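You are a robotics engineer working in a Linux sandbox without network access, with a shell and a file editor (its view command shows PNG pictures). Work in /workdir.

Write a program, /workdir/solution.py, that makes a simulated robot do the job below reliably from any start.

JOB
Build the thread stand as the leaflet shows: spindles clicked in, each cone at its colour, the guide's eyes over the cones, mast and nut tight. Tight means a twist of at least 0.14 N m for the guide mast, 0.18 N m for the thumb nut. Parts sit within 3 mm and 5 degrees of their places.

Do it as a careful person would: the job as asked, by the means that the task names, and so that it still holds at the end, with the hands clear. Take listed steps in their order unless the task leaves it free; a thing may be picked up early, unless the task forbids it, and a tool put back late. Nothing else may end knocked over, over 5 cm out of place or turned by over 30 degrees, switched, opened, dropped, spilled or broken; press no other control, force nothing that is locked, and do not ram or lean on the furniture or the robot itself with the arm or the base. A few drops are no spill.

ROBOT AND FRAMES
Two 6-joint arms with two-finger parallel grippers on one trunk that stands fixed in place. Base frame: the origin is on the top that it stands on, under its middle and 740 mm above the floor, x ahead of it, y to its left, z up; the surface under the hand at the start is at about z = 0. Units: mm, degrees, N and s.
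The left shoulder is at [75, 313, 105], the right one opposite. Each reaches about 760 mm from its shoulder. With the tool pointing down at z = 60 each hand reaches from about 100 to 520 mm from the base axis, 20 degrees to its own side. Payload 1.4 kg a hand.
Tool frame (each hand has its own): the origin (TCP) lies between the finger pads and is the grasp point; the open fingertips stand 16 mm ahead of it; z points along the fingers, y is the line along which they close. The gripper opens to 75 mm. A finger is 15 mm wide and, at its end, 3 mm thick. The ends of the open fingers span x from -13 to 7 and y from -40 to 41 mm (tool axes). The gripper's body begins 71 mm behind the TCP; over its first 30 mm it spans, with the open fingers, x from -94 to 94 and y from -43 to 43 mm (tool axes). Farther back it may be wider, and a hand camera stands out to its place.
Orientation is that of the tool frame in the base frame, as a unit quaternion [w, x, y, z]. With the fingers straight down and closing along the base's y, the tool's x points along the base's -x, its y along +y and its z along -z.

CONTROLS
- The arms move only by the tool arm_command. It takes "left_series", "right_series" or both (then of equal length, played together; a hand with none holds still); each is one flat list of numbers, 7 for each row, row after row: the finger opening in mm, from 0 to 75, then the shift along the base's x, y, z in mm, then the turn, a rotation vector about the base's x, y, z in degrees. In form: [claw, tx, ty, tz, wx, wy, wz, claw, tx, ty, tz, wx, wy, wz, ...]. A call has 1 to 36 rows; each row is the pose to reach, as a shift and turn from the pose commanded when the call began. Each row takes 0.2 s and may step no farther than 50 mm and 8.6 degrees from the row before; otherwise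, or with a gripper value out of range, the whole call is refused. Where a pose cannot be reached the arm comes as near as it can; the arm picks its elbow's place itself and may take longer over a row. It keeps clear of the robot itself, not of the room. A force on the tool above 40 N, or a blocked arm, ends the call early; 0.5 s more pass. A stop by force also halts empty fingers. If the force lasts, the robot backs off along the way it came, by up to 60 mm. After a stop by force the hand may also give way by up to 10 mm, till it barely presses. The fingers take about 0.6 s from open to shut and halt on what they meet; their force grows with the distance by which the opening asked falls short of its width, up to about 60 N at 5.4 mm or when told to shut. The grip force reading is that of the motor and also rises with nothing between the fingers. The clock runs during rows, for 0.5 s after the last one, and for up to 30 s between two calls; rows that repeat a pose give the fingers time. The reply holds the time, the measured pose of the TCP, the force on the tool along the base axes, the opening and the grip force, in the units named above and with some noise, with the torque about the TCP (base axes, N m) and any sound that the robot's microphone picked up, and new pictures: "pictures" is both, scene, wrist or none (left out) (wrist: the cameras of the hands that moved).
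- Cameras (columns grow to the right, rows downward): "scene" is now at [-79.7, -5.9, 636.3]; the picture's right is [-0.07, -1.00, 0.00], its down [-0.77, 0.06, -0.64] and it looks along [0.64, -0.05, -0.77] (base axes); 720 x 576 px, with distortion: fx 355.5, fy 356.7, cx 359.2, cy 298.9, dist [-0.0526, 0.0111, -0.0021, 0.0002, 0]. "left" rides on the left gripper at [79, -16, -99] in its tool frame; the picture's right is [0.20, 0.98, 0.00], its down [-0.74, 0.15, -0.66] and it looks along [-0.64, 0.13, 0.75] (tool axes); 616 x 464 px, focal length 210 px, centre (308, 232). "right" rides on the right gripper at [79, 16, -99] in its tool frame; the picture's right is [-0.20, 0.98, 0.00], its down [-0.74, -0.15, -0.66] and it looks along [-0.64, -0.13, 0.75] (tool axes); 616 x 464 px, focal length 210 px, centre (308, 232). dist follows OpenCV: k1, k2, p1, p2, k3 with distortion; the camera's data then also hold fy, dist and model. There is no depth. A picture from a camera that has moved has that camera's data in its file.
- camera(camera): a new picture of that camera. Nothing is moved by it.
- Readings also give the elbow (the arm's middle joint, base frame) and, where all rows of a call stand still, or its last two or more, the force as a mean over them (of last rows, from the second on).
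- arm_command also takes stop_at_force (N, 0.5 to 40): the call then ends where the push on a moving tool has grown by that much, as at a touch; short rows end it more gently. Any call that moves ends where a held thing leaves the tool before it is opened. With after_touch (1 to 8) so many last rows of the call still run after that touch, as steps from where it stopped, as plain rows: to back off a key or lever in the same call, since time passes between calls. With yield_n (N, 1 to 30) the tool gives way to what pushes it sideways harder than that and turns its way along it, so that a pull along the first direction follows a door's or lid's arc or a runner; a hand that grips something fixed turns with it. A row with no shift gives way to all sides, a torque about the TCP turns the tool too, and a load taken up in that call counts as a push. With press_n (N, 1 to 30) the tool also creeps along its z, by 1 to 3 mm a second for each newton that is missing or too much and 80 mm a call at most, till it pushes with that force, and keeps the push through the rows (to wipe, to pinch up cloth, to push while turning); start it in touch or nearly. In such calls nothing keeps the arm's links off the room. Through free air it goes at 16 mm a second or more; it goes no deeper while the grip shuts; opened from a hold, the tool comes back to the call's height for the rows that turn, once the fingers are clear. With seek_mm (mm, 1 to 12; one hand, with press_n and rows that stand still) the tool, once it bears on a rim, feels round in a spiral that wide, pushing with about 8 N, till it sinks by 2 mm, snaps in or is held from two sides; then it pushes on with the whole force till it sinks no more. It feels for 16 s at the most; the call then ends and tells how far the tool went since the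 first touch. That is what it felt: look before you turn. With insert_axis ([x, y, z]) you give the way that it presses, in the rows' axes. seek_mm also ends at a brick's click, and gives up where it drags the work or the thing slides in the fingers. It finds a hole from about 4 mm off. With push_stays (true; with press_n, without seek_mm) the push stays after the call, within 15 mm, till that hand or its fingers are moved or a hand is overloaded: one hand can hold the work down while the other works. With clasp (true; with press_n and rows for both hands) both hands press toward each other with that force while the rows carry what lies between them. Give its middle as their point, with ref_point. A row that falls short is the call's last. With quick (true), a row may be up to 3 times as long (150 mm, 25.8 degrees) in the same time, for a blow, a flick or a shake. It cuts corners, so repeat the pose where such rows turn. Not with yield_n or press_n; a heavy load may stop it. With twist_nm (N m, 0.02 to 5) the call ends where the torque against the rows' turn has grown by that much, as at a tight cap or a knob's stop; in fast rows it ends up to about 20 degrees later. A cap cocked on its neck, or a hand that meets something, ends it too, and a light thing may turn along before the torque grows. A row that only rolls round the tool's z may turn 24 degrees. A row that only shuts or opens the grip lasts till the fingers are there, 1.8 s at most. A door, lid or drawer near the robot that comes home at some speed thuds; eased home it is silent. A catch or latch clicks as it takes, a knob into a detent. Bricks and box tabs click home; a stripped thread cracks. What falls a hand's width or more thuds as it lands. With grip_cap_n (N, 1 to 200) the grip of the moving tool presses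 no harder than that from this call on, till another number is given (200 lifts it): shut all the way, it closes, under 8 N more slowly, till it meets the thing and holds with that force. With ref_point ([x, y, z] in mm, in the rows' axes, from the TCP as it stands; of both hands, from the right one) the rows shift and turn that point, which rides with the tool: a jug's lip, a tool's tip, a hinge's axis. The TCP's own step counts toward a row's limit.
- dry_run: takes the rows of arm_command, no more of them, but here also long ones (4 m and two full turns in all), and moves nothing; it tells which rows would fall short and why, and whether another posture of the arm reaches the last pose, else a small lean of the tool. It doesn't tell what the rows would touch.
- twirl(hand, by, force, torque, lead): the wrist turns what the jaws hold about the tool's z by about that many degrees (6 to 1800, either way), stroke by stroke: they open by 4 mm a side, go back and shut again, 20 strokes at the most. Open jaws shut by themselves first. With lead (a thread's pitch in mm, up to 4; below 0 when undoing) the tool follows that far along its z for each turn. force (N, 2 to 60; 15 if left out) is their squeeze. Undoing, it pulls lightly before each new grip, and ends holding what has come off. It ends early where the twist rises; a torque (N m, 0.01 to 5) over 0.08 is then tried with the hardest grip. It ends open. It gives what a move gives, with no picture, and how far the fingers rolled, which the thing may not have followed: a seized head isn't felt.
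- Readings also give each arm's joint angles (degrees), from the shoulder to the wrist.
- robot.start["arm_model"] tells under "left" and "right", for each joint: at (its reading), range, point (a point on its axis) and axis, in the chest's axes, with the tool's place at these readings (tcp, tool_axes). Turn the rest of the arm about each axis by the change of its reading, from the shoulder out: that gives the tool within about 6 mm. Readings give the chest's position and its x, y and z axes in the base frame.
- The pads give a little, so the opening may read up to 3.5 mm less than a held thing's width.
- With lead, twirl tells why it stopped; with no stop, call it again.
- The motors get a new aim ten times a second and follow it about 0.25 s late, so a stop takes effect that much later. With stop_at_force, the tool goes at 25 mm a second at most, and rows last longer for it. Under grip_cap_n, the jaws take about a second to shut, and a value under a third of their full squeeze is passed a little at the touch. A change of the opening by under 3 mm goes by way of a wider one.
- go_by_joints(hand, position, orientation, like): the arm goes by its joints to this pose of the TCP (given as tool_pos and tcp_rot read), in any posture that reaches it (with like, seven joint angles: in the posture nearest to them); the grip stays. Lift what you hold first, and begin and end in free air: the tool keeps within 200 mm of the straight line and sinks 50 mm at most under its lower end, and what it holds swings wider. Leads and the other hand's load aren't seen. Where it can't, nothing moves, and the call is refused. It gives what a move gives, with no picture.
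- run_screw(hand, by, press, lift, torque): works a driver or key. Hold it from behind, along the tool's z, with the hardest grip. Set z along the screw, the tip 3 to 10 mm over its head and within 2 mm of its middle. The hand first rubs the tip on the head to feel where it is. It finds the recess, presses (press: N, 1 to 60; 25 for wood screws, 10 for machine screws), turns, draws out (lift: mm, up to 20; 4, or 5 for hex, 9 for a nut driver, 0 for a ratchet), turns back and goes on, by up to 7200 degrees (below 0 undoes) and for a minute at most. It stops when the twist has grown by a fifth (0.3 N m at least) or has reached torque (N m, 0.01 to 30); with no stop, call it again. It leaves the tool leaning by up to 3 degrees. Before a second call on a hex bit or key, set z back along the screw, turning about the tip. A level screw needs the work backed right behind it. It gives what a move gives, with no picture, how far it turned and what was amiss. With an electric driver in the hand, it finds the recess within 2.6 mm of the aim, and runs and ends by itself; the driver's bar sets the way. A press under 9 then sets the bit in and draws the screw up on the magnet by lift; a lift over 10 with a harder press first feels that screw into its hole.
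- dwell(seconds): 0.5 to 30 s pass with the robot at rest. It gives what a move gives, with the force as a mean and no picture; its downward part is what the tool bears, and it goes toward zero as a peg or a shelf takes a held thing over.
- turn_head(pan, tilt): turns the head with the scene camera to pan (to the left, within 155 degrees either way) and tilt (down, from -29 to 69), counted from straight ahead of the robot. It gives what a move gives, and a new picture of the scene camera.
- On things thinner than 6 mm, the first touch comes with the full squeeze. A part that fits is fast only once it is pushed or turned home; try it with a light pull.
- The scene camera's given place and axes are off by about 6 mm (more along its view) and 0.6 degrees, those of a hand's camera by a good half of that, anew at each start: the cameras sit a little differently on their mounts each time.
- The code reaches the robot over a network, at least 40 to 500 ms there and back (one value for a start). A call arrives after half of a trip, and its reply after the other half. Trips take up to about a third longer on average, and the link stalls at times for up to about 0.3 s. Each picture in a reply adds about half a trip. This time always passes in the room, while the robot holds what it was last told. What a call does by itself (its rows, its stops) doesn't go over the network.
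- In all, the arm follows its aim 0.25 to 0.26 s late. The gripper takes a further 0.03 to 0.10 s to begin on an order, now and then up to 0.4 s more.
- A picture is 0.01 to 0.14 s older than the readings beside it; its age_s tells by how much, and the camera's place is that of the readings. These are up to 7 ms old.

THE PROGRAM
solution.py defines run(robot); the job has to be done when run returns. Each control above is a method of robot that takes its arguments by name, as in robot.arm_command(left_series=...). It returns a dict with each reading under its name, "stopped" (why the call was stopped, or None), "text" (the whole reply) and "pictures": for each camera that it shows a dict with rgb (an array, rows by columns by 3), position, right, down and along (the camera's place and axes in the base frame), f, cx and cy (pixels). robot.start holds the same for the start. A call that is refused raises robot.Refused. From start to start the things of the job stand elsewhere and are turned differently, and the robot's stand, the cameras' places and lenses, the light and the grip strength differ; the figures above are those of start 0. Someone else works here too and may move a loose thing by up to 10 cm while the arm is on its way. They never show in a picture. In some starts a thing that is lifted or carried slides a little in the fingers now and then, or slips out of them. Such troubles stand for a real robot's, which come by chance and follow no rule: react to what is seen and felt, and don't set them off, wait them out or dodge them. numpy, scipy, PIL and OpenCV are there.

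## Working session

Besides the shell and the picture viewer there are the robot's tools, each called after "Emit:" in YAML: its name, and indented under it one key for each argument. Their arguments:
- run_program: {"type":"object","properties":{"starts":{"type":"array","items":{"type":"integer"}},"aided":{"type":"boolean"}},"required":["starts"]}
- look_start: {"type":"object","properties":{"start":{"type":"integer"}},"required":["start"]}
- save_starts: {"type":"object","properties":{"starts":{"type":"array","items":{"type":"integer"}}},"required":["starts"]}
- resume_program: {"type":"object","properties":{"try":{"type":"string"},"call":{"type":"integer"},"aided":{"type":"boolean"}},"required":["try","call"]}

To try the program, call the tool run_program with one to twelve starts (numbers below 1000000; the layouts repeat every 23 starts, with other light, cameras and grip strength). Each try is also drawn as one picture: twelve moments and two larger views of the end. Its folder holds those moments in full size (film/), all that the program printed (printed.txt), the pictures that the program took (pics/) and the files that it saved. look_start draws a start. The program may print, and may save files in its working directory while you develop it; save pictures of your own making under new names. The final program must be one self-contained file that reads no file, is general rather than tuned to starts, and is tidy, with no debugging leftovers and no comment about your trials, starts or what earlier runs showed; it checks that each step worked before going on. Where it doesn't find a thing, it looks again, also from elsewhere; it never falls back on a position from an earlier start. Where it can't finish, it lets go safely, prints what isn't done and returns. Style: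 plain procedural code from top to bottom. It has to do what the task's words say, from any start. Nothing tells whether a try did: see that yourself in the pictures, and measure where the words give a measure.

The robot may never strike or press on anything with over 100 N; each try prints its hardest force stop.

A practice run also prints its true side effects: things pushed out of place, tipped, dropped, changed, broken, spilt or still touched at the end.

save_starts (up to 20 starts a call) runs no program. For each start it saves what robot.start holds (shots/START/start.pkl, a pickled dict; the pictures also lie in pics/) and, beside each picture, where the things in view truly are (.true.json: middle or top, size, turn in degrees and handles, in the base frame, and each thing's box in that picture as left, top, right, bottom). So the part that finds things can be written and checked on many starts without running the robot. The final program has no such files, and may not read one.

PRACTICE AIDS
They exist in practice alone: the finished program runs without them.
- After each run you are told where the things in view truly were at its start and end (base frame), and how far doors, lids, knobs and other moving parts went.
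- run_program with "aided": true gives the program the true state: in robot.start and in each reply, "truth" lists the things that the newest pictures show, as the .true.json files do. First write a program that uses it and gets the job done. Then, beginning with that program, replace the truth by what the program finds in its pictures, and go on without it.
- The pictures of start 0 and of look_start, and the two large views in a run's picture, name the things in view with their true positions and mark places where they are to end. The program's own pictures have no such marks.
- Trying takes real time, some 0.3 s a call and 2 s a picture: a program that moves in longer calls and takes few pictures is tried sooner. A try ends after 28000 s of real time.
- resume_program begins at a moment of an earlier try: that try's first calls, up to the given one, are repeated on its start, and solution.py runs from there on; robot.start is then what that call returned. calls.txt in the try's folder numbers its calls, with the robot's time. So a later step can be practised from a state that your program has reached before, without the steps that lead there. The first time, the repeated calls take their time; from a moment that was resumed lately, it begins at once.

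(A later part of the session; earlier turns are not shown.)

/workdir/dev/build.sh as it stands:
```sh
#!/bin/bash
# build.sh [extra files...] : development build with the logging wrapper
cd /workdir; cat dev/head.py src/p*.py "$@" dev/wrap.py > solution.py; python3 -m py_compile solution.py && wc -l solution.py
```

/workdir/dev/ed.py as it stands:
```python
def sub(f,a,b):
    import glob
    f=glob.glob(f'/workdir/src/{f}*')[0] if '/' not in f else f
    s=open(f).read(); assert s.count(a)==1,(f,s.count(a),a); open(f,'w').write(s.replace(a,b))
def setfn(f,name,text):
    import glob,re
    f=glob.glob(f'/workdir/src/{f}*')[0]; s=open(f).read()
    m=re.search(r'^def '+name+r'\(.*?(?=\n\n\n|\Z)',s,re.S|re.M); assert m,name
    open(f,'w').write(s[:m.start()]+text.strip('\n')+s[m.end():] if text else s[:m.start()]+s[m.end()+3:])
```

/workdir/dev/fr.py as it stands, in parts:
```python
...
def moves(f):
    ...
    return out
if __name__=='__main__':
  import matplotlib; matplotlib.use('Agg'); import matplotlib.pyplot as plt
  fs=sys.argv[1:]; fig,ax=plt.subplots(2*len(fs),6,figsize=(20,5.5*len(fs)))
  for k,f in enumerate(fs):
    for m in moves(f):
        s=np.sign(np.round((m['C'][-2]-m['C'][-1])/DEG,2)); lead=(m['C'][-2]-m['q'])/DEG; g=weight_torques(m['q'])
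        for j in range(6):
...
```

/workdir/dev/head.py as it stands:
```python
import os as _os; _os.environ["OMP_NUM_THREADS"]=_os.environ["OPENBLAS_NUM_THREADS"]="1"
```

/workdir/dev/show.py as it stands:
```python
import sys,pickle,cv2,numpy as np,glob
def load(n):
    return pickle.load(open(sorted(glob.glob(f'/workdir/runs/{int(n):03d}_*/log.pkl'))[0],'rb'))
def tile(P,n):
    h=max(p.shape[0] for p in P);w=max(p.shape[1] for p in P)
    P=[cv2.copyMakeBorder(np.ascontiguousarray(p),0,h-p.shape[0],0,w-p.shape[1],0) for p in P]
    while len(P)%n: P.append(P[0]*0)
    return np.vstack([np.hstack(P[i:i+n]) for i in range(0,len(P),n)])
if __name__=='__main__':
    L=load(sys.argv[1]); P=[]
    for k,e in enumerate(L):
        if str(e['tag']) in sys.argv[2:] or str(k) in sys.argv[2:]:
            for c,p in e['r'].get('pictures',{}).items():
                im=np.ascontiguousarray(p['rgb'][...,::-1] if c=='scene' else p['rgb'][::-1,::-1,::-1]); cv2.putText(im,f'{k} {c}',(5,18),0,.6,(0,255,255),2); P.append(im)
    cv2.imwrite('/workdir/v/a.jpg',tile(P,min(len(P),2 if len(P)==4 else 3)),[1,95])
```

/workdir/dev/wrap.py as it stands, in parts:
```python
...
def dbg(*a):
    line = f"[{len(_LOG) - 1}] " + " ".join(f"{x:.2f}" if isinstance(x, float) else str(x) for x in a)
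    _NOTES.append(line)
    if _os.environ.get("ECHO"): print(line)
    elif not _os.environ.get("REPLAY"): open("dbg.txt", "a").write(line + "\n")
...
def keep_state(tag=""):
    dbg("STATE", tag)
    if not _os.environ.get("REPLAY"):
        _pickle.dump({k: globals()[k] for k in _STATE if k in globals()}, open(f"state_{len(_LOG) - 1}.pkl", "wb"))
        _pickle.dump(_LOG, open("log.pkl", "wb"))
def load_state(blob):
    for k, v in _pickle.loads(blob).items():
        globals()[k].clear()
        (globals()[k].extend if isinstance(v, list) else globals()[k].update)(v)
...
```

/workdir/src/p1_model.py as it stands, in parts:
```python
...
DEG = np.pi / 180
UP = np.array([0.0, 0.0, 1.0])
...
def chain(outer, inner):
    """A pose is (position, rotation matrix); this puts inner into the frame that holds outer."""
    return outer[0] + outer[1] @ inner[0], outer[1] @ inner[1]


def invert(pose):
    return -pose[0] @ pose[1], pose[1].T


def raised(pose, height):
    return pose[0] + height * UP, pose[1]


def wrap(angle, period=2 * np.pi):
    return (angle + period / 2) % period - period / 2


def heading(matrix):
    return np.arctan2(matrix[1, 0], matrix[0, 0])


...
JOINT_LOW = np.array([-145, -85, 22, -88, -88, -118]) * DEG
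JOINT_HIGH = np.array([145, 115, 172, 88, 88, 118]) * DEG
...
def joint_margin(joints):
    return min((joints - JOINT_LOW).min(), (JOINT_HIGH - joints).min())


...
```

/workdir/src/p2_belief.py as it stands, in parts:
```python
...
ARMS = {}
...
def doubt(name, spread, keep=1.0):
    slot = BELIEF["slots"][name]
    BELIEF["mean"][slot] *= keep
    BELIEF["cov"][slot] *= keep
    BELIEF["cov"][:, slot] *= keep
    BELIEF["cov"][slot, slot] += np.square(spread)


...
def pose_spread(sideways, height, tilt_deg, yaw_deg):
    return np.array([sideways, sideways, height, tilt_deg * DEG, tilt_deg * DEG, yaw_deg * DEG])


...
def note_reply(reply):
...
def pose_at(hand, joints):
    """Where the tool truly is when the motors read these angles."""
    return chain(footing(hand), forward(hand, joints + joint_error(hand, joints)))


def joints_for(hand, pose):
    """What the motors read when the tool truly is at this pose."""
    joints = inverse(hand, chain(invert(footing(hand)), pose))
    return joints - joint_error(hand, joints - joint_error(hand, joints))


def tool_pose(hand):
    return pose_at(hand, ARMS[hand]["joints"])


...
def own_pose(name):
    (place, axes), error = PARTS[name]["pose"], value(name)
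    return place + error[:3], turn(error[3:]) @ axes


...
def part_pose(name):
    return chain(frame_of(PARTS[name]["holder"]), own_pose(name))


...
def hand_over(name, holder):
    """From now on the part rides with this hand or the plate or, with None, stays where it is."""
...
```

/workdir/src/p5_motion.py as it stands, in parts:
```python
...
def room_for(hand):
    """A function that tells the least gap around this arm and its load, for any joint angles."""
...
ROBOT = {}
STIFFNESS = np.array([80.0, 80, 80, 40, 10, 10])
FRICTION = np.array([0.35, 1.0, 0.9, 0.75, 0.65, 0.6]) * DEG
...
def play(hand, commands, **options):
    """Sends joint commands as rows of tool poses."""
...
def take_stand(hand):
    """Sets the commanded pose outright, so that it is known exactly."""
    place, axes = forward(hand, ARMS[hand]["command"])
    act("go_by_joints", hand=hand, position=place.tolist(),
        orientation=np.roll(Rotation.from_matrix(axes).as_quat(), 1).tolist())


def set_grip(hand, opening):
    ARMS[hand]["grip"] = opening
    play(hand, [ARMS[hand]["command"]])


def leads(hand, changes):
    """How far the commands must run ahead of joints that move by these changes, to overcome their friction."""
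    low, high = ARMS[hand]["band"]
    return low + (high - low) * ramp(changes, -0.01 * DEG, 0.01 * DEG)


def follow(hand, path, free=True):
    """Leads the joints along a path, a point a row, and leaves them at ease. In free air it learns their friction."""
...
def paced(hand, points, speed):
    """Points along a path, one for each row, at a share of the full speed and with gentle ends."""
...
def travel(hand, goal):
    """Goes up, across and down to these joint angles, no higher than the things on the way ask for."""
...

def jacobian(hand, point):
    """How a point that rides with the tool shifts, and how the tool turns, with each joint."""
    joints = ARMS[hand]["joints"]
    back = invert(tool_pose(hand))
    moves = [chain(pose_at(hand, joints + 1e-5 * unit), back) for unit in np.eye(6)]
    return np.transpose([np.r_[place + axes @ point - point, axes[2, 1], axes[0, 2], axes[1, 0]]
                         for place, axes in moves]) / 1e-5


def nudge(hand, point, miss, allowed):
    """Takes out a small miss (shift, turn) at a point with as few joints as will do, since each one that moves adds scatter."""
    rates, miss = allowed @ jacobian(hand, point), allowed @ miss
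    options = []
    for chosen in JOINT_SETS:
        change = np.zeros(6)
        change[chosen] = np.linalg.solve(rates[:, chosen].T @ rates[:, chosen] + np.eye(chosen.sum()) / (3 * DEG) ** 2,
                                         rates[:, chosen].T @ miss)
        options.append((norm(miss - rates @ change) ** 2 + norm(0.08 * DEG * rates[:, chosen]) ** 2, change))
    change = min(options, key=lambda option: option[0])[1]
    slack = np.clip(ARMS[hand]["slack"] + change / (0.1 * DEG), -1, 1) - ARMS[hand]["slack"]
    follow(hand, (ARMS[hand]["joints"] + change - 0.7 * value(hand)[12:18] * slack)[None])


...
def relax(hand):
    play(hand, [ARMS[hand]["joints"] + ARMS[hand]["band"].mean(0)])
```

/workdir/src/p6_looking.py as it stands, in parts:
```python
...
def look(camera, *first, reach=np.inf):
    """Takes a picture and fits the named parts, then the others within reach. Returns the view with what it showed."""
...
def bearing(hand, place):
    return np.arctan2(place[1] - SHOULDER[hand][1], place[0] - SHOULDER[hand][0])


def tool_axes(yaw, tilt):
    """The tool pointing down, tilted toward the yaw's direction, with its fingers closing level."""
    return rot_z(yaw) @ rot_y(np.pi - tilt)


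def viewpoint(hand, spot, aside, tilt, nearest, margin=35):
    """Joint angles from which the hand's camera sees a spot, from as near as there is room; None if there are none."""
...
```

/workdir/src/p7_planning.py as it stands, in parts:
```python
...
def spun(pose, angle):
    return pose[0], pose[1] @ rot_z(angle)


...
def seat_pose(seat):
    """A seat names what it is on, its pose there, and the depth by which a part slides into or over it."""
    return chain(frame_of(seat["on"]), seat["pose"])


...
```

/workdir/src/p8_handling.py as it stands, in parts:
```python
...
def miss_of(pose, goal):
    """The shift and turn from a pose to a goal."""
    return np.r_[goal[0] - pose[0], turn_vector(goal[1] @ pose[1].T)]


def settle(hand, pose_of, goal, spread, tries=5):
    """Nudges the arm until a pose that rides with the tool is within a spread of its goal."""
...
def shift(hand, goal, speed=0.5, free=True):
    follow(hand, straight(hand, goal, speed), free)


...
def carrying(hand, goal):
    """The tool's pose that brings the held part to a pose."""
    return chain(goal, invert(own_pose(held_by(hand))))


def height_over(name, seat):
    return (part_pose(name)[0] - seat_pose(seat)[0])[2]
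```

View /workdir/v/a.jpg

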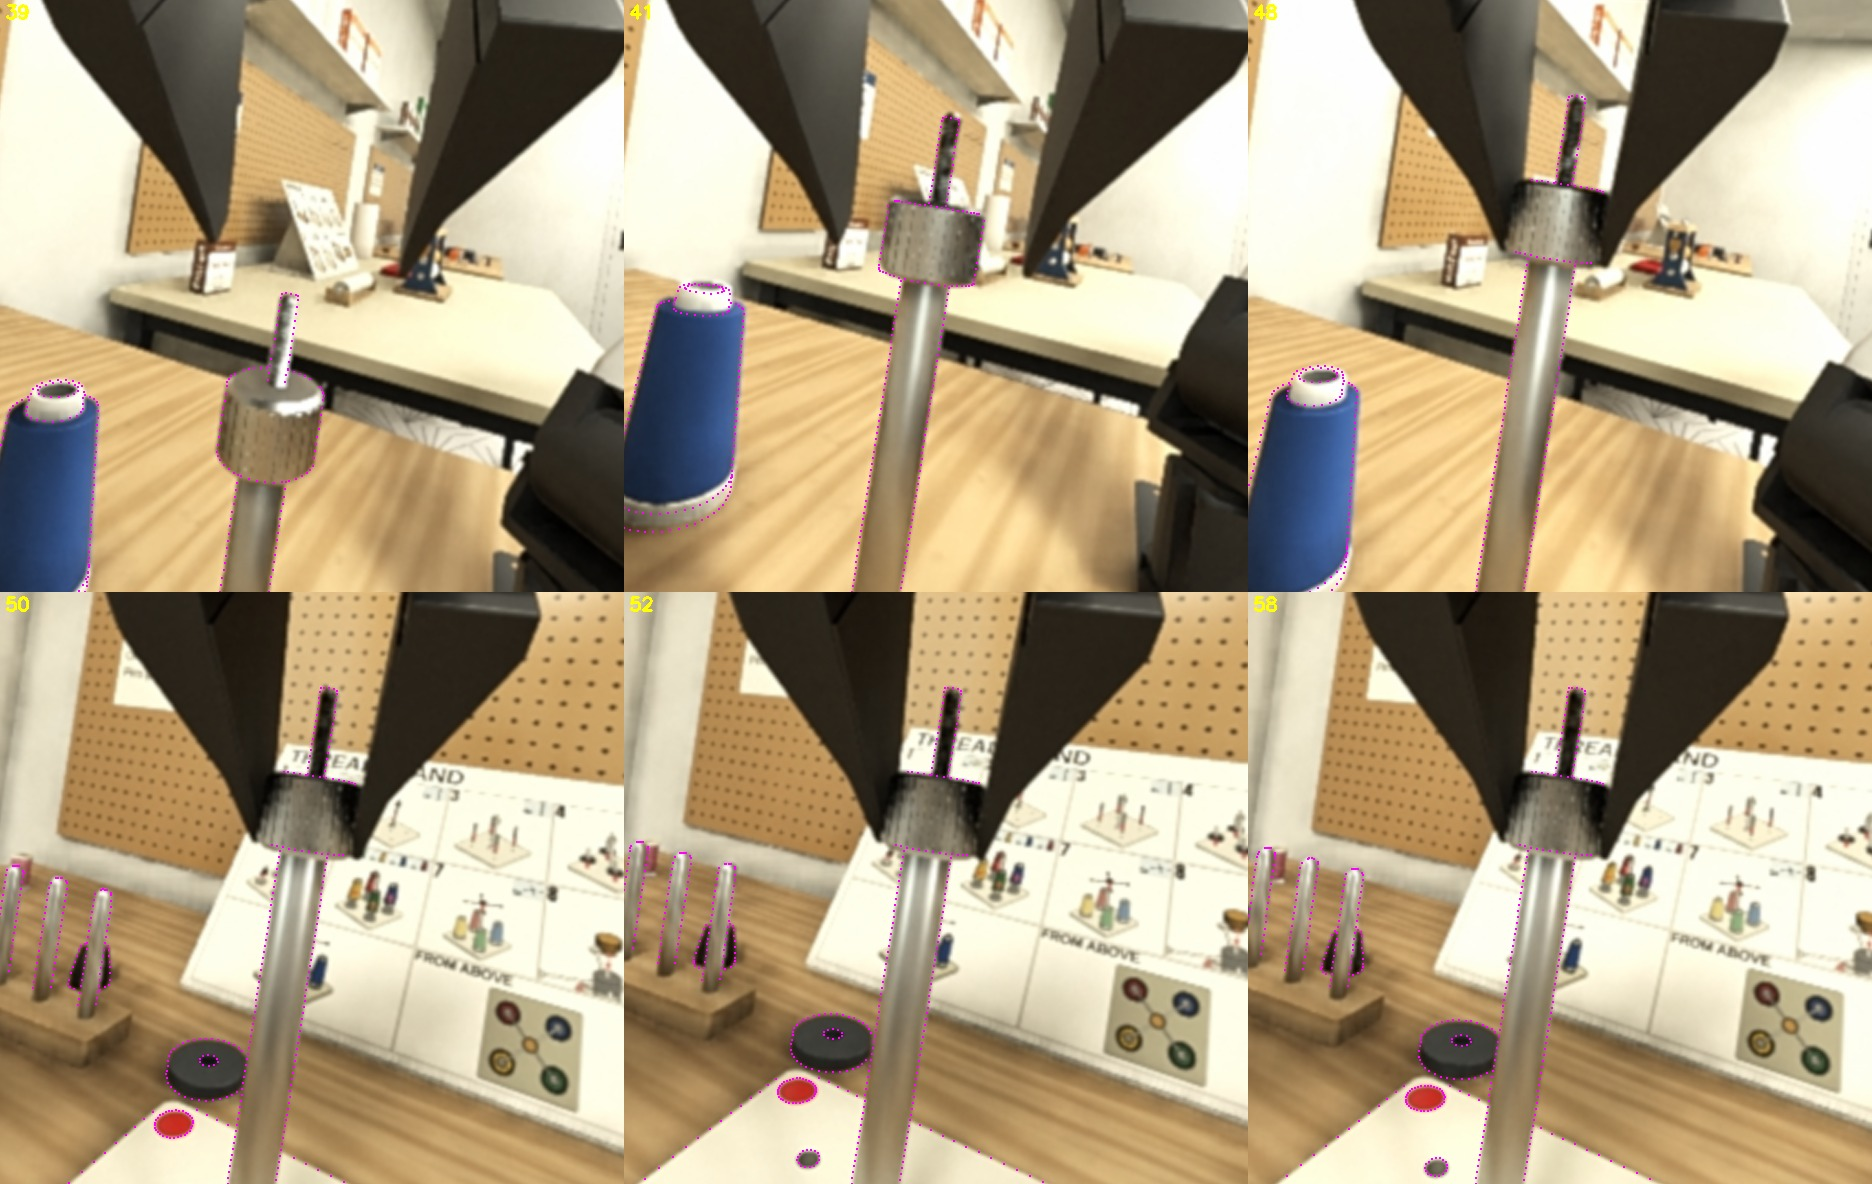

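```bash
cd /workdir/dev; python3 - <<'E'
s=open('fr.py').read(); s=s[:s.index("if __name__")]+'''if __name__=='__main__':
  for f in sys.argv[1:]:
    for m in moves(f):
        s=np.sign(np.round((m['C'][-2]-m['C'][-1])/DEG,2)); lead=(m['C'][-2]-m['q'])/DEG
        print(m['i'],m['h'][0],m['who'][m['who'].index('follow')-1][:5],' '.join(f"{'.+-'[int(s[j])]}({lead[j]:5.2f})" for j in range(6)),(m['q']/DEG).round().astype(int))
'''
open('fr.py','w').write(s)
E
python3 fr.py 9:0 9:19
```

```text
1 l park_ +( 0.37) +( 1.10) -(-0.83) +( 0.92) .(-0.50) .( 0.07) [135  30  45  80   0   0]
3 r park_ -(-0.39) +( 1.19) -(-1.04) +( 0.75) .(-0.06) .( 0.44) [-135   30   45   80    0    0]
7 l trave -(-0.40) -(-0.85) +( 0.71) -(-0.94) -(-0.40) -(-0.25) [-40 -43 106  77   0   0]
9 l trave -(-0.47) +( 1.20) -(-1.53) +( 0.96) -(-1.00) -(-0.70) [-73   8  75  84 -31 -84]
11 l trave +( 0.43) -(-0.86) +( 0.45) +( 0.00) +( 0.64) +( 0.30) [-24   5  85  84 -26 -81]
13 l trave +( 0.42) -(-0.33) +( 0.68) -(-0.37) +( 1.07) +( 0.59) [22  4 94 72 32 70]
15 l trave -(-0.45) +( 0.76) -(-0.95) -(-0.54) -(-0.76) -(-0.62) [ 3 12 91 61  3 -1]
17 l trave -(-0.52) +( 1.30) -(-1.32) +( 0.84) +( 0.88) +( 0.57) [-31  14  85  67  27  59]
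19 l trave -(-0.47) +( 1.15) -(-0.89) +( 0.53) -(-0.72) -(-0.81) [-38  29  69  71   3 -10]
21 l trave .( 0.51) .(-0.75) .(-0.47) .(-0.37) .(-0.29) .( 0.73) [135  30  44  80   0   0]
23 r trave +( 0.89) -(-0.35) +( 0.65) -(-0.85) -( 0.77) +(-0.16) [ 49 -31 103  67  -1   0]
25 r trave +( 0.29) +( 0.77) -(-0.65) +( 0.41) +( 0.71) +( 0.54) [79 22 54 84 37 77]
27 r trave -(-0.54) -(-0.94) +( 0.97) -(-0.14) -(-0.76) +( 0.56) [34 -7 95 84 33 89]
29 r trave -(-0.29) +( 0.51) -(-0.61) +(-0.04) -(-0.91) -(-0.82) [ -45    0   76   84  -26 -102]
31 r trave +( 0.29) -(-0.97) +( 0.81) -(-0.66) +( 0.56) +( 0.58) [  1  -6 105  65   3   0]
33 r trave +( 0.44) +( 1.13) -(-0.72) +( 0.24) -(-0.63) -(-0.75) [ 44  32  58  75 -20 -58]
35 r trave +( 0.47) +(-0.56) -( 2.93) +(-1.62) +( 0.58) +( 0.88) [50 59 22 86  4 10]
37 r trave -(-0.63) -(-0.38) -( 0.37) +(-0.98) -(-0.70) -(-0.72) [-38 -35 112  62  -2  -7]
39 r shift -(-0.57) -(-0.16) -( 0.08) -(-0.91) +( 0.08) -(-0.69) [-38 -40 128  51  -2  -7]
41 r nudge .( 0.19) +( 0.58) .( 0.40) -(-0.78) .( 0.12) .( 0.23) [-39 -39 128  51  -2  -7]
42 r nudge .(-0.11) .( 0.02) .( 0.80) .(-0.92) .(-0.16) +( 0.53) [-39 -40 128  50  -2  -7]
44 r shift +( 0.43) +( 0.02) +(-0.23) +( 0.06) +( 0.31) +( 0.44) [-38 -34 114  61  -2  -7]
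46 r trave .(-0.09) -(-1.76) -( 0.11) -(-1.46) .(-0.16) .(-0.39) [ 46  19  68  56 -16 -22]
48 r shift -(-0.55) -(-1.72) -( 0.37) -(-1.44) +( 0.33) -(-0.86) [ 46  17  74  52 -16 -22]
50 r nudge .(-0.11) -(-1.74) .( 0.35) .(-0.87) -(-0.92) .(-0.09) [ 46  17  74  52 -16 -22]
51 r nudge .(-0.12) -(-1.85) .( 0.46) .(-0.92) .(-0.16) +( 0.92) [ 46  17  74  52 -16 -22]
53 r nudge .(-0.10) -(-1.96) .( 0.54) .(-1.02) .(-0.18) +( 0.86) [ 46  17  73  52 -16 -22]
54 r nudge .(-0.19) -(-1.97) .( 0.34) .(-0.76) .(-0.34) -(-0.94) [ 46  17  74  52 -16 -22]
1 l park_ +( 0.57) +( 1.38) -(-1.27) +( 0.87) .(-0.33) .(-0.07) [135  30  45  80   0   0]
3 r park_ -(-0.64) +( 0.66) -( 0.05) +( 0.19) .( 0.38) .( 0.20) [-135   30   44   81    0    0]
7 l trave -(-0.57) -(-0.68) +( 0.48) +( 0.81) -(-0.99) -(-0.65) [ -74   -8   90   84  -34 -105]
9 l trave +( 0.24) +( 0.73) -(-1.05) -( 0.18) +( 0.73) +( 0.25) [-16   1  87  84 -30 -80]
11 l trave +( 0.62) -(-0.41) +( 0.68) -(-0.62) +( 1.04) +( 0.67) [33  0 97 75 28 75]
13 l trave -(-0.48) +( 0.79) -(-0.61) -(-0.84) -(-0.87) -(-0.76) [12  7 95 63 -1  2]
15 l trave -(-0.20) -(-0.89) +( 0.44) +( 0.87) +( 0.96) +( 1.12) [-11 -10 111  69  22  66]
17 l trave -(-0.35) +( 0.88) -(-0.97) -(-0.64) -(-0.90) -(-0.96) [-21   3 104  63  -2  -7]
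19 l trave +( 0.53) +( 0.65) -(-0.24) +( 0.45) +( 0.15) +( 0.83) [135  30  44  80   0   0]
20 r trave .( 0.69) .(-0.80) .( 0.91) .(-1.17) .( 0.60) .( 0.60) [ 63 -12  92  59   0  -1]
23 r trave +( 0.44) +( 0.36) -( 1.20) +(-0.81) +( 0.96) +( 0.58) [86 49 24 85 33 67]
25 r trave -(-0.36) -(-1.22) +( 0.48) -(-0.20) -(-0.75) +( 0.89) [57  1 85 83 29 84]
27 r trave -(-0.41) -(-0.72) +( 0.47) -(-0.41) -(-1.00) -(-0.78) [  1  -2  96  81 -29 -80]
29 r trave +( 0.51) +( 0.66) +(-0.89) -(-0.66) +( 0.72) +( 0.94) [25  1 95 72  0 -2]
31 r trave .(-0.10) +( 1.28) -(-1.12) +( 0.77) .(-0.30) .(-0.41) [ 57  58  27  83 -23 -62]
33 r trave +( 0.41) +(-0.66) -( 0.57) +(-0.61) +( 0.87) +( 0.78) [63 59 25 85  1  7]
36 r trave -(-0.32) -(-1.19) +(-0.89) +( 0.23) -( 0.54) -(-0.54) [-135   30   46   79   -1    0]
38 l trave .( 0.43) -(-1.72) +( 1.12) -(-1.27) .( 0.27) .(-0.37) [-77  12  81  37  -1   1]
40 l shift +( 0.40) -(-1.58) +( 1.13) -(-1.38) +( 0.57) -(-0.75) [-76  11  95  23  -1   1]
42 l nudge .( 0.02) .(-0.79) +( 0.92) -(-1.42) .(-0.05) -(-1.04) [-76  11  97  22  -1   1]
43 l nudge .( 0.06) .(-0.33) -(-0.94) +( 0.74) +( 0.90) .(-0.13) [-76  11  96  22  -1   1]
44 l nudge .( 0.11) .(-0.33) -(-0.61) .(-0.21) .( 0.08) .(-0.01) [-76  11  96  22  -1   1]
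45 l nudge .( 0.06) .(-0.38) +( 0.89) .(-0.36) .(-0.01) +( 0.95) [-76  11  96  22  -1   1]
47 l shift +( 0.09) +( 0.91) -(-1.58) +( 0.62) +(-0.04) +( 0.00) [-76  11  83  36   0   1]
49 l trave .( 0.06) -(-0.48) +( 0.55) -(-1.86) .(-0.82) .(-0.20) [-42 -26 113  60 -39 -43]
51 l shift -(-0.14) +( 0.53) +( 0.64) -(-1.69) -(-1.53) -(-0.63) [-42 -25 117  56 -39 -43]
53 l nudge .( 0.02) .(-0.15) .(-0.33) .(-0.40) -(-1.81) -(-0.86) [-42 -25 117  56 -39 -43]
54 l nudge .( 0.40) .(-0.21) .(-0.17) .(-0.60) -(-1.42) .( 0.16) [-42 -25 117  56 -40 -43]
56 l nudge -(-0.22) .(-0.30) .(-0.12) .(-0.54) .(-0.28) .( 0.13) [-42 -25 117  56 -40 -43]
57 l nudge .( 0.06) +( 0.57) .(-0.32) .(-0.51) .(-0.33) .(-0.00) [-42 -25 117  56 -40 -43]
```

```bash
cd /workdir; cat >> dev/wrap.py <<'E'
def resume(robot, path):
    load_state(open(path, "rb").read()); ROBOT["robot"] = robot; note_reply(robot.start)
E
cat > dev/x3.py <<'E'
JOB={}
def run(robot):
    resume(robot,"/workdir/runs/009_start0/state_55.pkl")
    h="left"; a=np.array([40,15,65,60,20,20])*DEG; s=np.array([1,1,-1,1,1,1])*DEG
    travel(h,a); take_stand(h)
    for k in range(10):
        ARMS[h]["command"]=a+s*(1.5+.1*k)*(-1)**k; take_stand(h); dbg("A",(ARMS[h]["command"]-ARMS[h]["joints"])/DEG)
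    for rep in (3,1):
        ARMS[h]["command"]=a; take_stand(h)
        for k in range(14):
            play(h,[a+s*(1.5+.1*k)*(-1)**k]*rep); dbg("B",rep,(ARMS[h]["command"]-ARMS[h]["joints"])/DEG)
    ARMS[h]["command"]=a; take_stand(h)
    travel(h,viewpoint(h,part_pose("plate")[0]+20*UP,0,20*DEG,100,25))
    hand,seat,spin=JOB["hand"],JOB["seat"],JOB["spin"]
    goal=lambda h: raised(spun(seat_pose(seat),spin),h)
    dbg(miss_of(part_pose("mast"),goal(17)))
    dbg(look(h,"plate","mast",reach=0)["seen"]); dbg(miss_of(part_pose("mast"),goal(17)))
    settle(hand,lambda:part_pose("mast"),goal(17),pose_spread(.5,2,.8,6))
    keep_state("above")
    for z in (14,11,8,5,0,-6):
        shift(hand,carrying(hand,goal(z)),0.1,False); dbg(z,miss_of(part_pose("mast"),goal(0)),ARMS[hand]["force"])
        look(h,"plate","mast",reach=0); dbg(z,miss_of(part_pose("mast"),goal(0)))
E
dev/build.sh dev/x3.py; tail -2 runs/009_start0/calls.txt
```

```text
1461 solution.py
54 150.7 s arm_command
55 151.1 s camera
```

Emit:
resume_program:
  try: "009_start0"
  call: 55

```text
start 0: the program ran to its end; ended at 208 s after 43 calls; force stops 0; side effects: ts mast is still touched; picture: runs/010_start0/film.png
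truly, at the start (base frame, mm): felt pad middle [177.0, 162.0, 5.0], turned -60.0 degrees; cone adapter middle [363.0, 368.0, 17.0], turned -119.0 degrees; red overlock cone middle [565.0, -216.0, 53.0], turned 169.0 degrees; felt pad middle [279.0, 229.0, 5.0], turned -56.0 degrees; cone adapter middle [436.0, 359.0, 17.0], turned 91.0 degrees; blue overlock cone middle [396.0, -340.0, 53.0], turned -42.0 degrees; felt pad middle [514.0, 158.0, 5.0], turned 83.0 degrees; cone adapter middle [521.0, 513.0, 17.0], turned -22.0 degrees; yellow overlock cone middle [535.0, -307.0, 53.0], turned 134.0 degrees; felt pad middle [399.0, 257.0, 5.0], turned 137.0 degrees; cone adapter middle [347.0, 444.0, 17.0], turned 1.0 degrees; green overlock cone middle [444.0, -235.0, 53.0], turned 74.0 degrees; thread guide middle [202.0, -180.0, 8.0], turned -75.0 degrees; spindle middle [501.0, 382.0, 62.0], turned -91.0 degrees; spindle middle [500.0, 338.0, 62.0], turned -91.0 degrees; spindle middle [499.0, 294.0, 62.0], turned -91.0 degrees
truly, at the end (base frame, mm): felt pad middle [177.0, 162.0, 5.0], turned -60.0 degrees; cone adapter middle [363.0, 368.0, 17.0], turned -119.0 degrees; red overlock cone middle [565.0, -216.0, 53.0], turned 169.0 degrees; felt pad middle [279.0, 229.0, 5.0], turned -56.0 degrees; cone adapter middle [436.0, 359.0, 17.0], turned 91.0 degrees; blue overlock cone middle [396.0, -340.0, 53.0], turned -42.0 degrees; felt pad middle [514.0, 158.0, 5.0], turned 83.0 degrees; cone adapter middle [521.0, 513.0, 17.0], turned -22.0 degrees; yellow overlock cone middle [535.0, -307.0, 53.0], turned 134.0 degrees; felt pad middle [399.0, 257.0, 5.0], turned 137.0 degrees; cone adapter middle [347.0, 444.0, 17.0], turned 1.0 degrees; green overlock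 cone middle [444.0, -235.0, 53.0], turned 74.0 degrees; thread guide middle [202.0, -180.0, 8.0], turned -75.0 degrees; spindle middle [501.0, 382.0, 62.0], turned -91.0 degrees; spindle middle [500.0, 338.0, 62.0], turned -91.0 degrees; spindle middle [499.0, 294.0, 62.0], turned -91.0 degrees
 "solution.py", line 328, in arm_balls
    poses = [chain(foot, pose) for pose in links(hand, joints + joint_error(hand, joints))]
                                                                ~~~~~~~~~~~^^^^^^^^^^^^^^
  File "solution.py", line 300, in joint_error
    return (errors[:6] + errors[6:12] * weight_torques(joints) + errors[12:18] * ARMS[hand]["slack"]
                                        ~~~~~~~~~~~~~~^^^^^^^^
  File "solution.py", line 124, in weight_torques
    pitch = joints[1] + joints[2] + joints[3]
            ~~~~~~^^^
TypeError: 'NoneType' object is not subscriptable

calls 44 cpu 1 real 79
```

```bash
cd /workdir; d=$(ls -d runs/010*); echo $d; cat $d/dbg.txt | cut -c1-200; ls $d/pics | head -8; head -3 $d/calls.txt; tail -1 $d/calls.txt
```

```text
runs/010_start0
[3] A [ 0.48  0.47 -0.54  0.75  0.99  0.58]
[4] A [-0.28 -1.6   0.99 -1.47 -1.13 -0.97]
[5] A [ 0.16  1.33 -1.41  1.33  1.13  0.83]
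[6] A [-0.27 -1.38  0.53 -1.03 -1.13 -0.95]
[7] A [ 0.04  1.12 -1.08  1.38  1.15  0.83]
[8] A [-0.13 -1.69  1.19 -1.63 -1.13 -1.14]
[9] A [ 0.16  1.21 -1.39  1.6   1.32  1.11]
[10] A [-0.28 -1.4   0.82 -1.5  -1.37 -1.1 ]
[11] A [ 0.16  1.21 -1.48  1.72  1.4   1.24]
[12] A [-0.07 -1.4   0.88 -1.56 -1.13 -1.15]
[14] B 3 [ 0.4   1.2  -1.37  1.2   0.86  0.52]
[15] B 3 [-0.23 -1.71  1.31 -1.31 -0.83 -0.47]
[16] B 3 [ 0.06  0.84 -0.64  0.67  0.68  0.5 ]
[17] B 3 [-0.41 -1.48  0.93 -1.33 -0.94 -0.8 ]
[18] B 3 [ 0.11  1.15 -1.42  1.16  0.53  0.5 ]
[19] B 3 [-0.1  -1.03  0.35 -0.56 -0.72 -0.58]
[20] B 3 [ 0.22  0.71 -1.07  0.96  0.86  0.69]
[21] B 3 [-0.06 -1.11  0.48 -0.51 -0.91 -0.32]
[22] B 3 [ 0.13  0.94 -1.18  1.22  0.61  0.7 ]
[23] B 3 [-0.03 -1.62  1.42 -1.4  -0.52 -0.74]
[24] B 3 [ 0.1   0.46 -0.67  0.83  0.84  0.74]
[25] B 3 [-0.07 -1.59  1.23 -1.12 -0.85 -0.66]
[26] B 3 [ 0.03 -0.02 -0.23  0.7   0.94  0.74]
[27] B 3 [ 0.06 -1.23  1.07 -0.77 -0.55 -0.55]
[29] B 1 [ 0.26  1.31 -1.66  1.41  0.97  0.7 ]
[30] B 1 [-0.21 -1.25  0.62 -1.08 -1.04 -0.98]
[31] B 1 [ 0.09  1.25 -0.91  1.02  1.06  0.84]
[32] B 1 [-0.37 -1.82  1.52 -2.   -1.4  -1.16]
[33] B 1 [ 0.07  0.94 -0.67  1.19  1.2   0.94]
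[34] B 1 [-0.24 -1.39  0.66 -1.38 -1.42 -1.1 ]
[35] B 1 [ 0.19  1.02 -1.23  1.64  1.37  1.17]
[36] B 1 [-0.25 -1.47  0.84 -1.23 -1.19 -0.75]
[37] B 1 [-0.    1.43 -1.73  1.94  1.26  1.33]
[38] B 1 [-0.32 -1.42  0.78 -1.59 -1.53 -1.4 ]
[39] B 1 [-0.06  1.37 -1.59  1.63  1.48  1.02]
[40] B 1 [-0.36 -1.38  0.8  -1.71 -1.59 -1.19]
[41] B 1 [ 0.14  1.01 -1.37  1.91  1.54  1.39]
[42] B 1 [-0.11 -0.42  0.17 -0.85 -1.   -0.82]
[43] Traceback (most recent call last):
  File "solution.py", line 1455, in run
    try: _run(_Logged(robot))
         ~~~~^^^^^^^^^^^^^^^^
  File "solution.py", line 1396, in run
    travel(h,viewpoint(h,part_pose("plate")[0]+20*UP,0,20*DEG,100,25))
    ~~~~~~^^^^^^^^^^^^^^^^^^^^^^^^^^^^^^^^^^^^^^^^^^^^^^^^^^^^^^^^^^^^
  File "solution.py", line 1093, in travel
    least = [min(room(end), 14) - 4 for end in ends]
                 ~~~~^^^^^
  File "solution.py", line 975, in <lambda>
    return lambda joints: gaps_to(np.vstack(arm_balls(hand, joints, ARMS[hand]["gap"])[1:]
                                            ~~~~~~~~~^^^^^^^^^^^^^^^^^^^^^^^^^^^^^^^^^
  File "solution.py", line 328, in arm_balls
    poses = [chain(foot, pose) for pose in links(hand, joints + joint_error(hand, joints))]
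                                                                ~~~~~~~~~~~^^^^^^^^^^^^^^
  File "solution.py", line 300, in joint_error
    return (errors[:6] + errors[6:12] * weight_torques(joints) + errors[12:18] * ARMS[hand]["slack"]
                                        ~~~~~~~~~~~~~~^^^^^^^^
  File "solution.py", line 124, in weight_torques
    pitch = joints[1] + joints[2] + joints[3]
            ~~~~~~^^^
TypeError: 'NoneType' object is not subscriptable

[43] STATE end
074_right.json
074_right.png
1 7.3 s arm_command
2 8.4 s go_by_joints
3 16.3 s arm_command
98 208.2 s go_by_joints
```

```bash
cd /workdir; cat > dev/x3.py <<'E'
JOB={}
def run(robot):
    resume(robot,"/workdir/runs/009_start0/state_55.pkl")
    h="left"
    p=part_pose("plate")[0]
    j=joints_for(h,(p+[0,150,110],tool_axes(-70*DEG,20*DEG))); dbg(j/DEG,room_for(h)(j))
    travel(h,j)
    hand,seat,spin=JOB["hand"],JOB["seat"],JOB["spin"]
    goal=lambda h: raised(spun(seat_pose(seat),spin),h)
    dbg(miss_of(part_pose("mast"),goal(17)))
    dbg(look(h,"plate","mast",reach=0)["seen"]); dbg(miss_of(part_pose("mast"),goal(17)))
    settle(hand,lambda:part_pose("mast"),goal(17),pose_spread(.5,2,.8,6))
    keep_state("above")
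    for z in (14,11,8,5,0,-6):
        shift(hand,carrying(hand,goal(z)),0.1,False); dbg(z,miss_of(part_pose("mast"),goal(0)),ARMS[hand]["force"])
        look(h,"plate","mast",reach=0); dbg(z,miss_of(part_pose("mast"),goal(0)))
E
dev/build.sh dev/x3.py; cd dev; python3 - <<'E'
exec(open('lib.py').read())
for k,v in pickle.load(open("/workdir/runs/009_start0/state_55.pkl",'rb')).items(): globals()[k]=v
p=part_pose("plate")[0];h='left'
j=joints_for(h,(p+[0,150,110],tool_axes(-70*DEG,20*DEG))); print(j/DEG,room_for(h)(j))
axes=tool_axes(bearing(h,p),20*DEG)
for d in range(100,480,50):
    j=np.clip(joints_for(h,(p-axes@[55-.26*d,0,d],axes)),JOINT_LOW,JOINT_HIGH); print(d,j/DEG,room_for(h)(j))
E
```

```text
1455 solution.py
[-14.64   2.7  101.07  63.7   20.25  51.06] 26.943298030423158
100 [-38.61  13.5   90.19  55.24   4.75  -1.4 ] -45.07731772576312
150 [-38.43   7.81  87.37  63.83   4.8   -1.23] -52.087091938620304
200 [-38.22   3.69  82.06  73.35   4.87  -1.04] -35.32728536394757
250 [-37.97   1.43  73.92  83.83   4.95  -0.8 ] 3.0964474396595723
300 [-37.66   1.6   61.99  88.     5.05  -0.5 ] 24.2005988900069
350 [-37.27   6.01  42.59  88.     5.18  -0.14] 26.807205398444566
400 [-36.77  15.35  22.    88.     5.34   0.34] 8.12330881933272
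450 [-36.1   11.46  22.    88.     5.55   0.97] 28.86799185319743
```

Emit:
resume_program:
  try: "009_start0"
  call: 55

```text
start 0: the program ran to its end; ended at 186 s after 20 calls; force stops 0; side effects: ts mast is still touched; picture: runs/011_start0/film.png
truly, at the start (base frame, mm): felt pad middle [177.0, 162.0, 5.0], turned -60.0 degrees; cone adapter middle [363.0, 368.0, 17.0], turned -119.0 degrees; red overlock cone middle [565.0, -216.0, 53.0], turned 169.0 degrees; felt pad middle [279.0, 229.0, 5.0], turned -56.0 degrees; cone adapter middle [436.0, 359.0, 17.0], turned 91.0 degrees; blue overlock cone middle [396.0, -340.0, 53.0], turned -42.0 degrees; felt pad middle [514.0, 158.0, 5.0], turned 83.0 degrees; cone adapter middle [521.0, 513.0, 17.0], turned -22.0 degrees; yellow overlock cone middle [535.0, -307.0, 53.0], turned 134.0 degrees; felt pad middle [399.0, 257.0, 5.0], turned 137.0 degrees; cone adapter middle [347.0, 444.0, 17.0], turned 1.0 degrees; green overlock cone middle [444.0, -235.0, 53.0], turned 74.0 degrees; thread guide middle [202.0, -180.0, 8.0], turned -75.0 degrees; spindle middle [501.0, 382.0, 62.0], turned -91.0 degrees; spindle middle [500.0, 338.0, 62.0], turned -91.0 degrees; spindle middle [499.0, 294.0, 62.0], turned -91.0 degrees
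truly, at the end (base frame, mm): felt pad middle [177.0, 162.0, 5.0], turned -60.0 degrees; cone adapter middle [363.0, 368.0, 17.0], turned -119.0 degrees; red overlock cone middle [565.0, -216.0, 53.0], turned 169.0 degrees; felt pad middle [279.0, 229.0, 5.0], turned -56.0 degrees; cone adapter middle [436.0, 359.0, 17.0], turned 91.0 degrees; blue overlock cone middle [396.0, -340.0, 53.0], turned -42.0 degrees; felt pad middle [514.0, 158.0, 5.0], turned 83.0 degrees; cone adapter middle [521.0, 513.0, 17.0], turned -22.0 degrees; yellow overlock cone middle [535.0, -307.0, 53.0], turned 134.0 degrees; felt pad middle [399.0, 257.0, 5.0], turned 137.0 degrees; cone adapter middle [347.0, 444.0, 17.0], turned 1.0 degrees; green overlock cone middle [444.0, -235.0, 53.0], turned 74.0 degrees; thread guide middle [202.0, -180.0, 8.0], turned -75.0 degrees; spindle middle [501.0, 382.0, 62.0], turned -91.0 degrees; spindle middle [500.0, 338.0, 62.0], turned -91.0 degrees; spindle middle [499.0, 294.0, 62.0], turned -91.0 degrees
calls 21 cpu 2 real 56
```

```bash
cd /workdir; d=$(ls -d runs/011*); cat $d/dbg.txt | cut -c1-200; ls $d/pics/*.png; tail -1 $d/calls.txt; cd dev; python3 - <<'E'
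import glob,cv2,numpy as np
from show import tile
F=sorted(glob.glob('../runs/011*/pics/*left.png'))
P=[cv2.resize(cv2.imread(f)[::-1,::-1][200:380,230:390],None,fx=3,fy=3,interpolation=cv2.INTER_CUBIC) for f in F]
cv2.imwrite('../v/a.jpg',tile(P,4))
E
```

```text
[0] [-14.64   2.71 101.07  63.7   20.25  51.06] 27.07
[2] [ 0.82  1.24  0.44  0.01 -0.    0.01]
[3] {'plate': True, 'mast': True}
[3] [ 0.62  1.38  0.31  0.01 -0.    0.01]
[3]    miss [0.62 1.38 0.31] [ 0.47 -0.23  0.38]
[4]    miss [-0.73  0.91  0.12] [ 0.45  0.32 -0.83]
[5]    miss [ 0.35 -0.46  0.24] [ 0.19  0.21 -1.18]
[6]    miss [1.1  1.16 1.86] [ 0.47  0.07 -1.37]
[7]    miss [0.62 1.61 1.95] [ 0.51  0.14 -1.29]
[8] STATE above
[9] 14 [ -0.75  -0.68 -16.77  -0.01   0.01  -0.  ] [2.2 1.4 1. ]
[10] 14 [ -1.49  -0.34 -17.03  -0.     0.01   0.  ]
[11] 11 [ -0.77  -0.05 -13.83  -0.     0.     0.01] [1.3 0.6 1.6]
[12] 11 [ -0.57   0.24 -13.7   -0.    -0.     0.01]
[13] 8 [ 0.11  0.75 -9.19 -0.   -0.   -0.  ] [3.1 2.7 1.2]
[14] 8 [ 0.01  0.9  -9.13 -0.   -0.   -0.  ]
[15] 5 [-0.04  0.77 -5.22  0.   -0.    0.  ] [0.6 1.1 0.4]
[16] 5 [-0.09  0.86 -5.03  0.   -0.    0.  ]
[17] 0 [-0.87 -0.48 -4.93 -0.01  0.01  0.  ] [1.8 0.9 2.6]
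[18] 0 [-0.54  0.1  -4.83 -0.01  0.    0.01]
[19] -6 [-0.38 -0.91 -4.34 -0.01  0.01  0.  ] [1.1 0.1 2.5]
[20] -6 [-0.55 -0.63 -4.61 -0.01  0.01  0.01]
[20] STATE end
runs/011_start0/pics/075_right.png
runs/011_start0/pics/079_left.png
runs/011_start0/pics/087_left.png
runs/011_start0/pics/089_left.png
runs/011_start0/pics/091_left.png
runs/011_start0/pics/094_left.png
runs/011_start0/pics/096_left.png
runs/011_start0/pics/098_left.png
75 185.4 s camera
```

View /workdir/v/a.jpg

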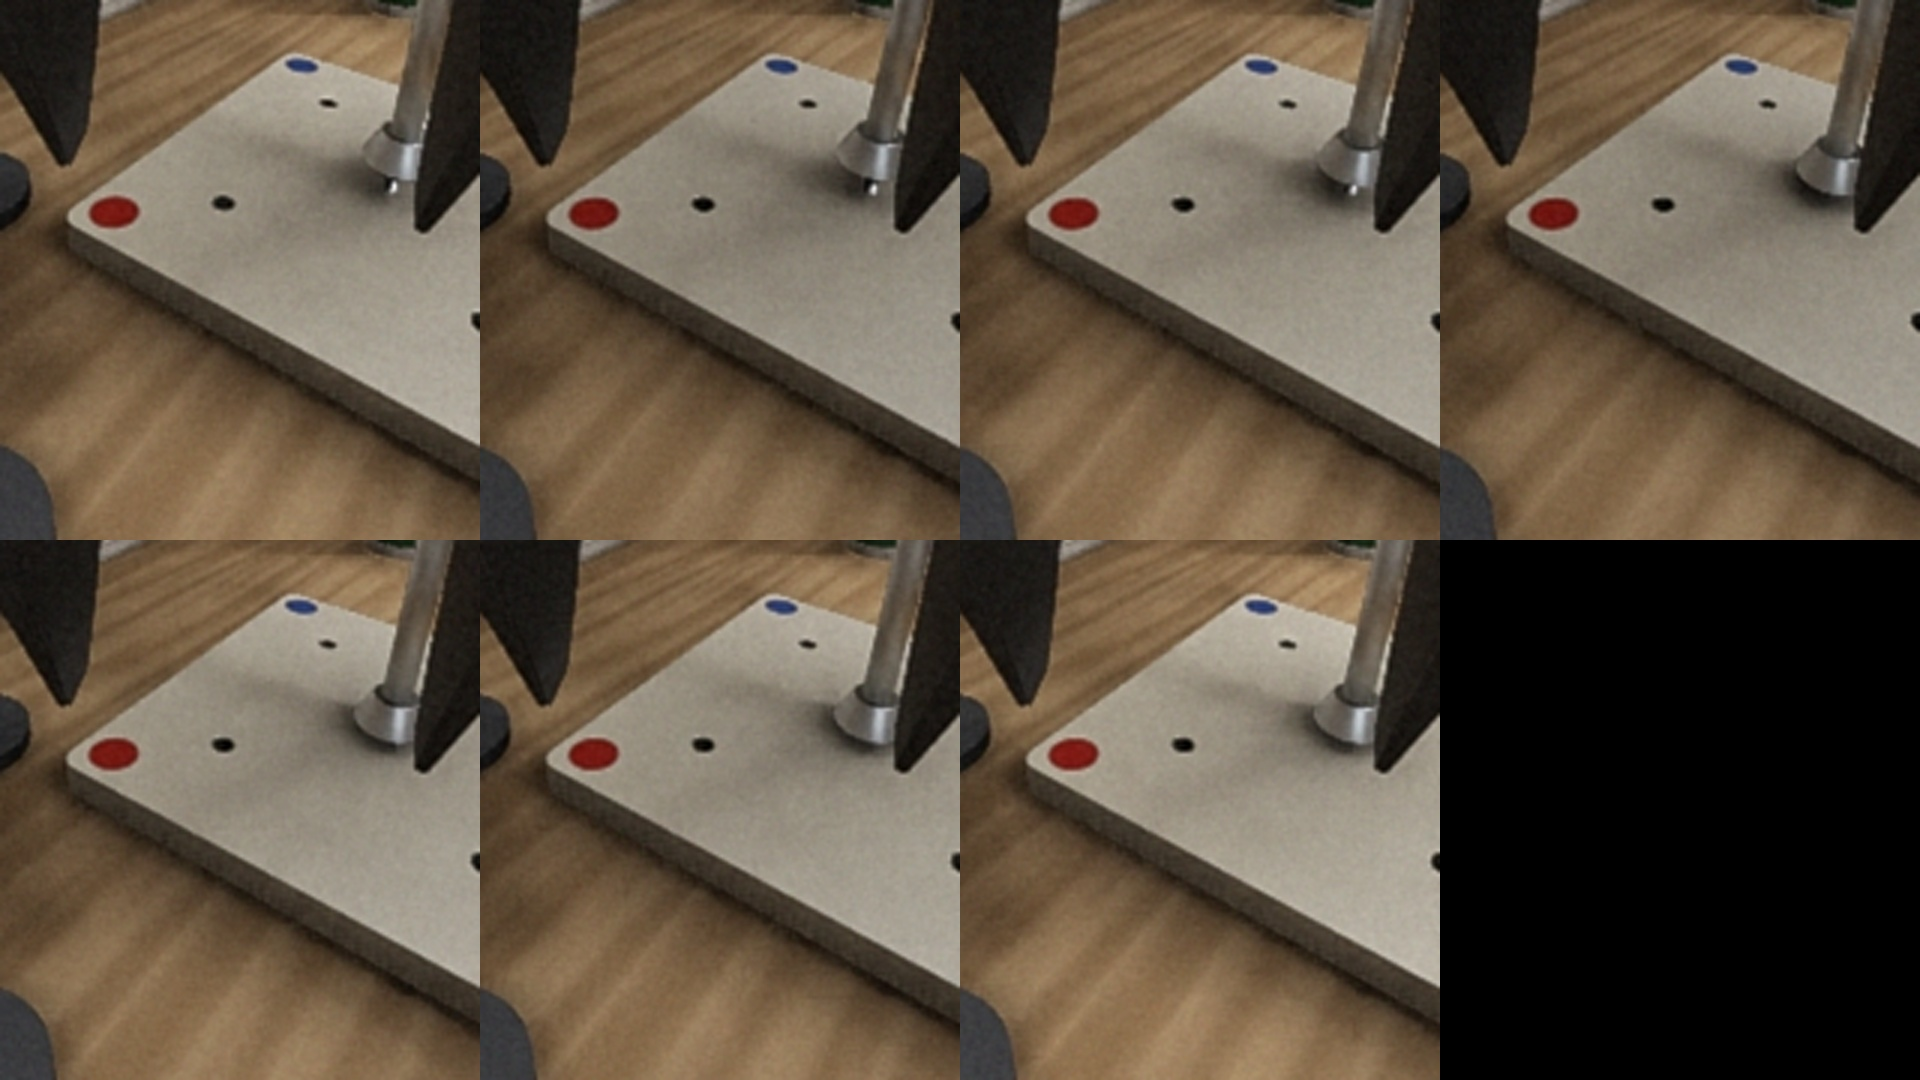

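```bash
cd /workdir/dev; python3 - <<'E'
from ed import *
setfn('p5','jacobian','''
def jacobian(hand, joints, point):
    """How a point that rides with the tool shifts, and how the tool turns, with each joint."""
    back = invert(pose_at(hand, joints))
    moves = [chain(pose_at(hand, joints + 1e-5 * unit), back) for unit in np.eye(6)]
    return np.transpose([np.r_[place + axes @ point - point, axes[2, 1], axes[0, 2], axes[1, 0]]
                         for place, axes in moves]) / 1e-5
''')
sub('p5','allowed @ jacobian(hand, point)','allowed @ jacobian(hand, ARMS[hand]["joints"], point)')
setfn('p5','pushing','''
def pushing(hand, joints, point, force, torque=(0, 0, 0)):
    """What to add to the joint commands so that the tool exerts a force (N) and a torque (N m) at a point."""
    return jacobian(hand, joints, point).T @ np.r_[np.divide(force, 1000), torque] / STIFFNESS
''')
E
cd ..; cat > dev/x3.py <<'E'
JOB={}
def run(robot):
    resume(robot,"/workdir/runs/011_start0/state_20.pkl")
    hand,seat=JOB["hand"],JOB["seat"]; arm=ARMS[hand]
    arm["command"]=arm["joints"]; take_stand(hand); arm["band"]=np.array([-FRICTION,FRICTION])
    dbg(miss_of(part_pose("mast"),seat_pose(seat))[:3])
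    grip=invert(own_pose("mast")); z=height_over("mast",seat)
    at=lambda a,z: joints_for(hand,chain(raised(spun(seat_pose(seat),a),z),grip))
    now=lambda: heading(chain(invert(seat_pose(seat)),chain(tool_pose(hand),invert(grip)))[1])
    ok=[a for a in now()+np.arange(-150,100,2)*DEG if joint_margin(at(a,z))>7*DEG]; dbg(now()/DEG,ok[0]/DEG,ok[-1]/DEG)
    for k in range(16):
        a0=now(); a0=ok[0]+(a0-ok[0]+1)%(2*np.pi)-1
        path=paced(hand,[at(a,z) for a in np.linspace(a0,ok[0],30)],0.7)
        cmd=path+leads(hand,np.diff([arm["joints"],*path],axis=0))+[pushing(hand,j,seat_pose(seat)[0],-3*UP) for j in path]
        stop=False
        try: play(hand,list(cmd)+[cmd[-1]]*2,twist_nm=0.25)
        except Trouble as t: stop=True
        dbg("stroke",k,"from",a0/DEG,"lag",wrap(now()-ok[0])/DEG,arm["force"],arm["torque"],miss_of(seat_pose(seat),chain(tool_pose(hand),invert(grip)))[:3],arm["gap"])
        if not stop: relax(hand)
        if k==0: hand_over("mast","plate")
        set_grip(hand,44)
        doubt("mast",pose_spread(.3,1,1,0)); look("left","mast",reach=0); z=height_over("mast",seat); dbg("   mast",own_pose("mast")[0],own_pose("mast")[1][:2,2]/DEG)
        arm["command"]=arm["joints"]; take_stand(hand)
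        keep_state()
        if stop and z<1: break
        a0=now(); a0=ok[0]+(a0-ok[0]+1)%(2*np.pi)-1
        follow(hand,paced(hand,[at(a,z) for a in np.linspace(a0,ok[-1],30)],1))
        arm["grip"]=0; play(hand,[arm["command"]],grip_cap_n=20)
    look("left","plate",reach=0)
E
dev/build.sh dev/x3.py
```

```text
1467 solution.py
```

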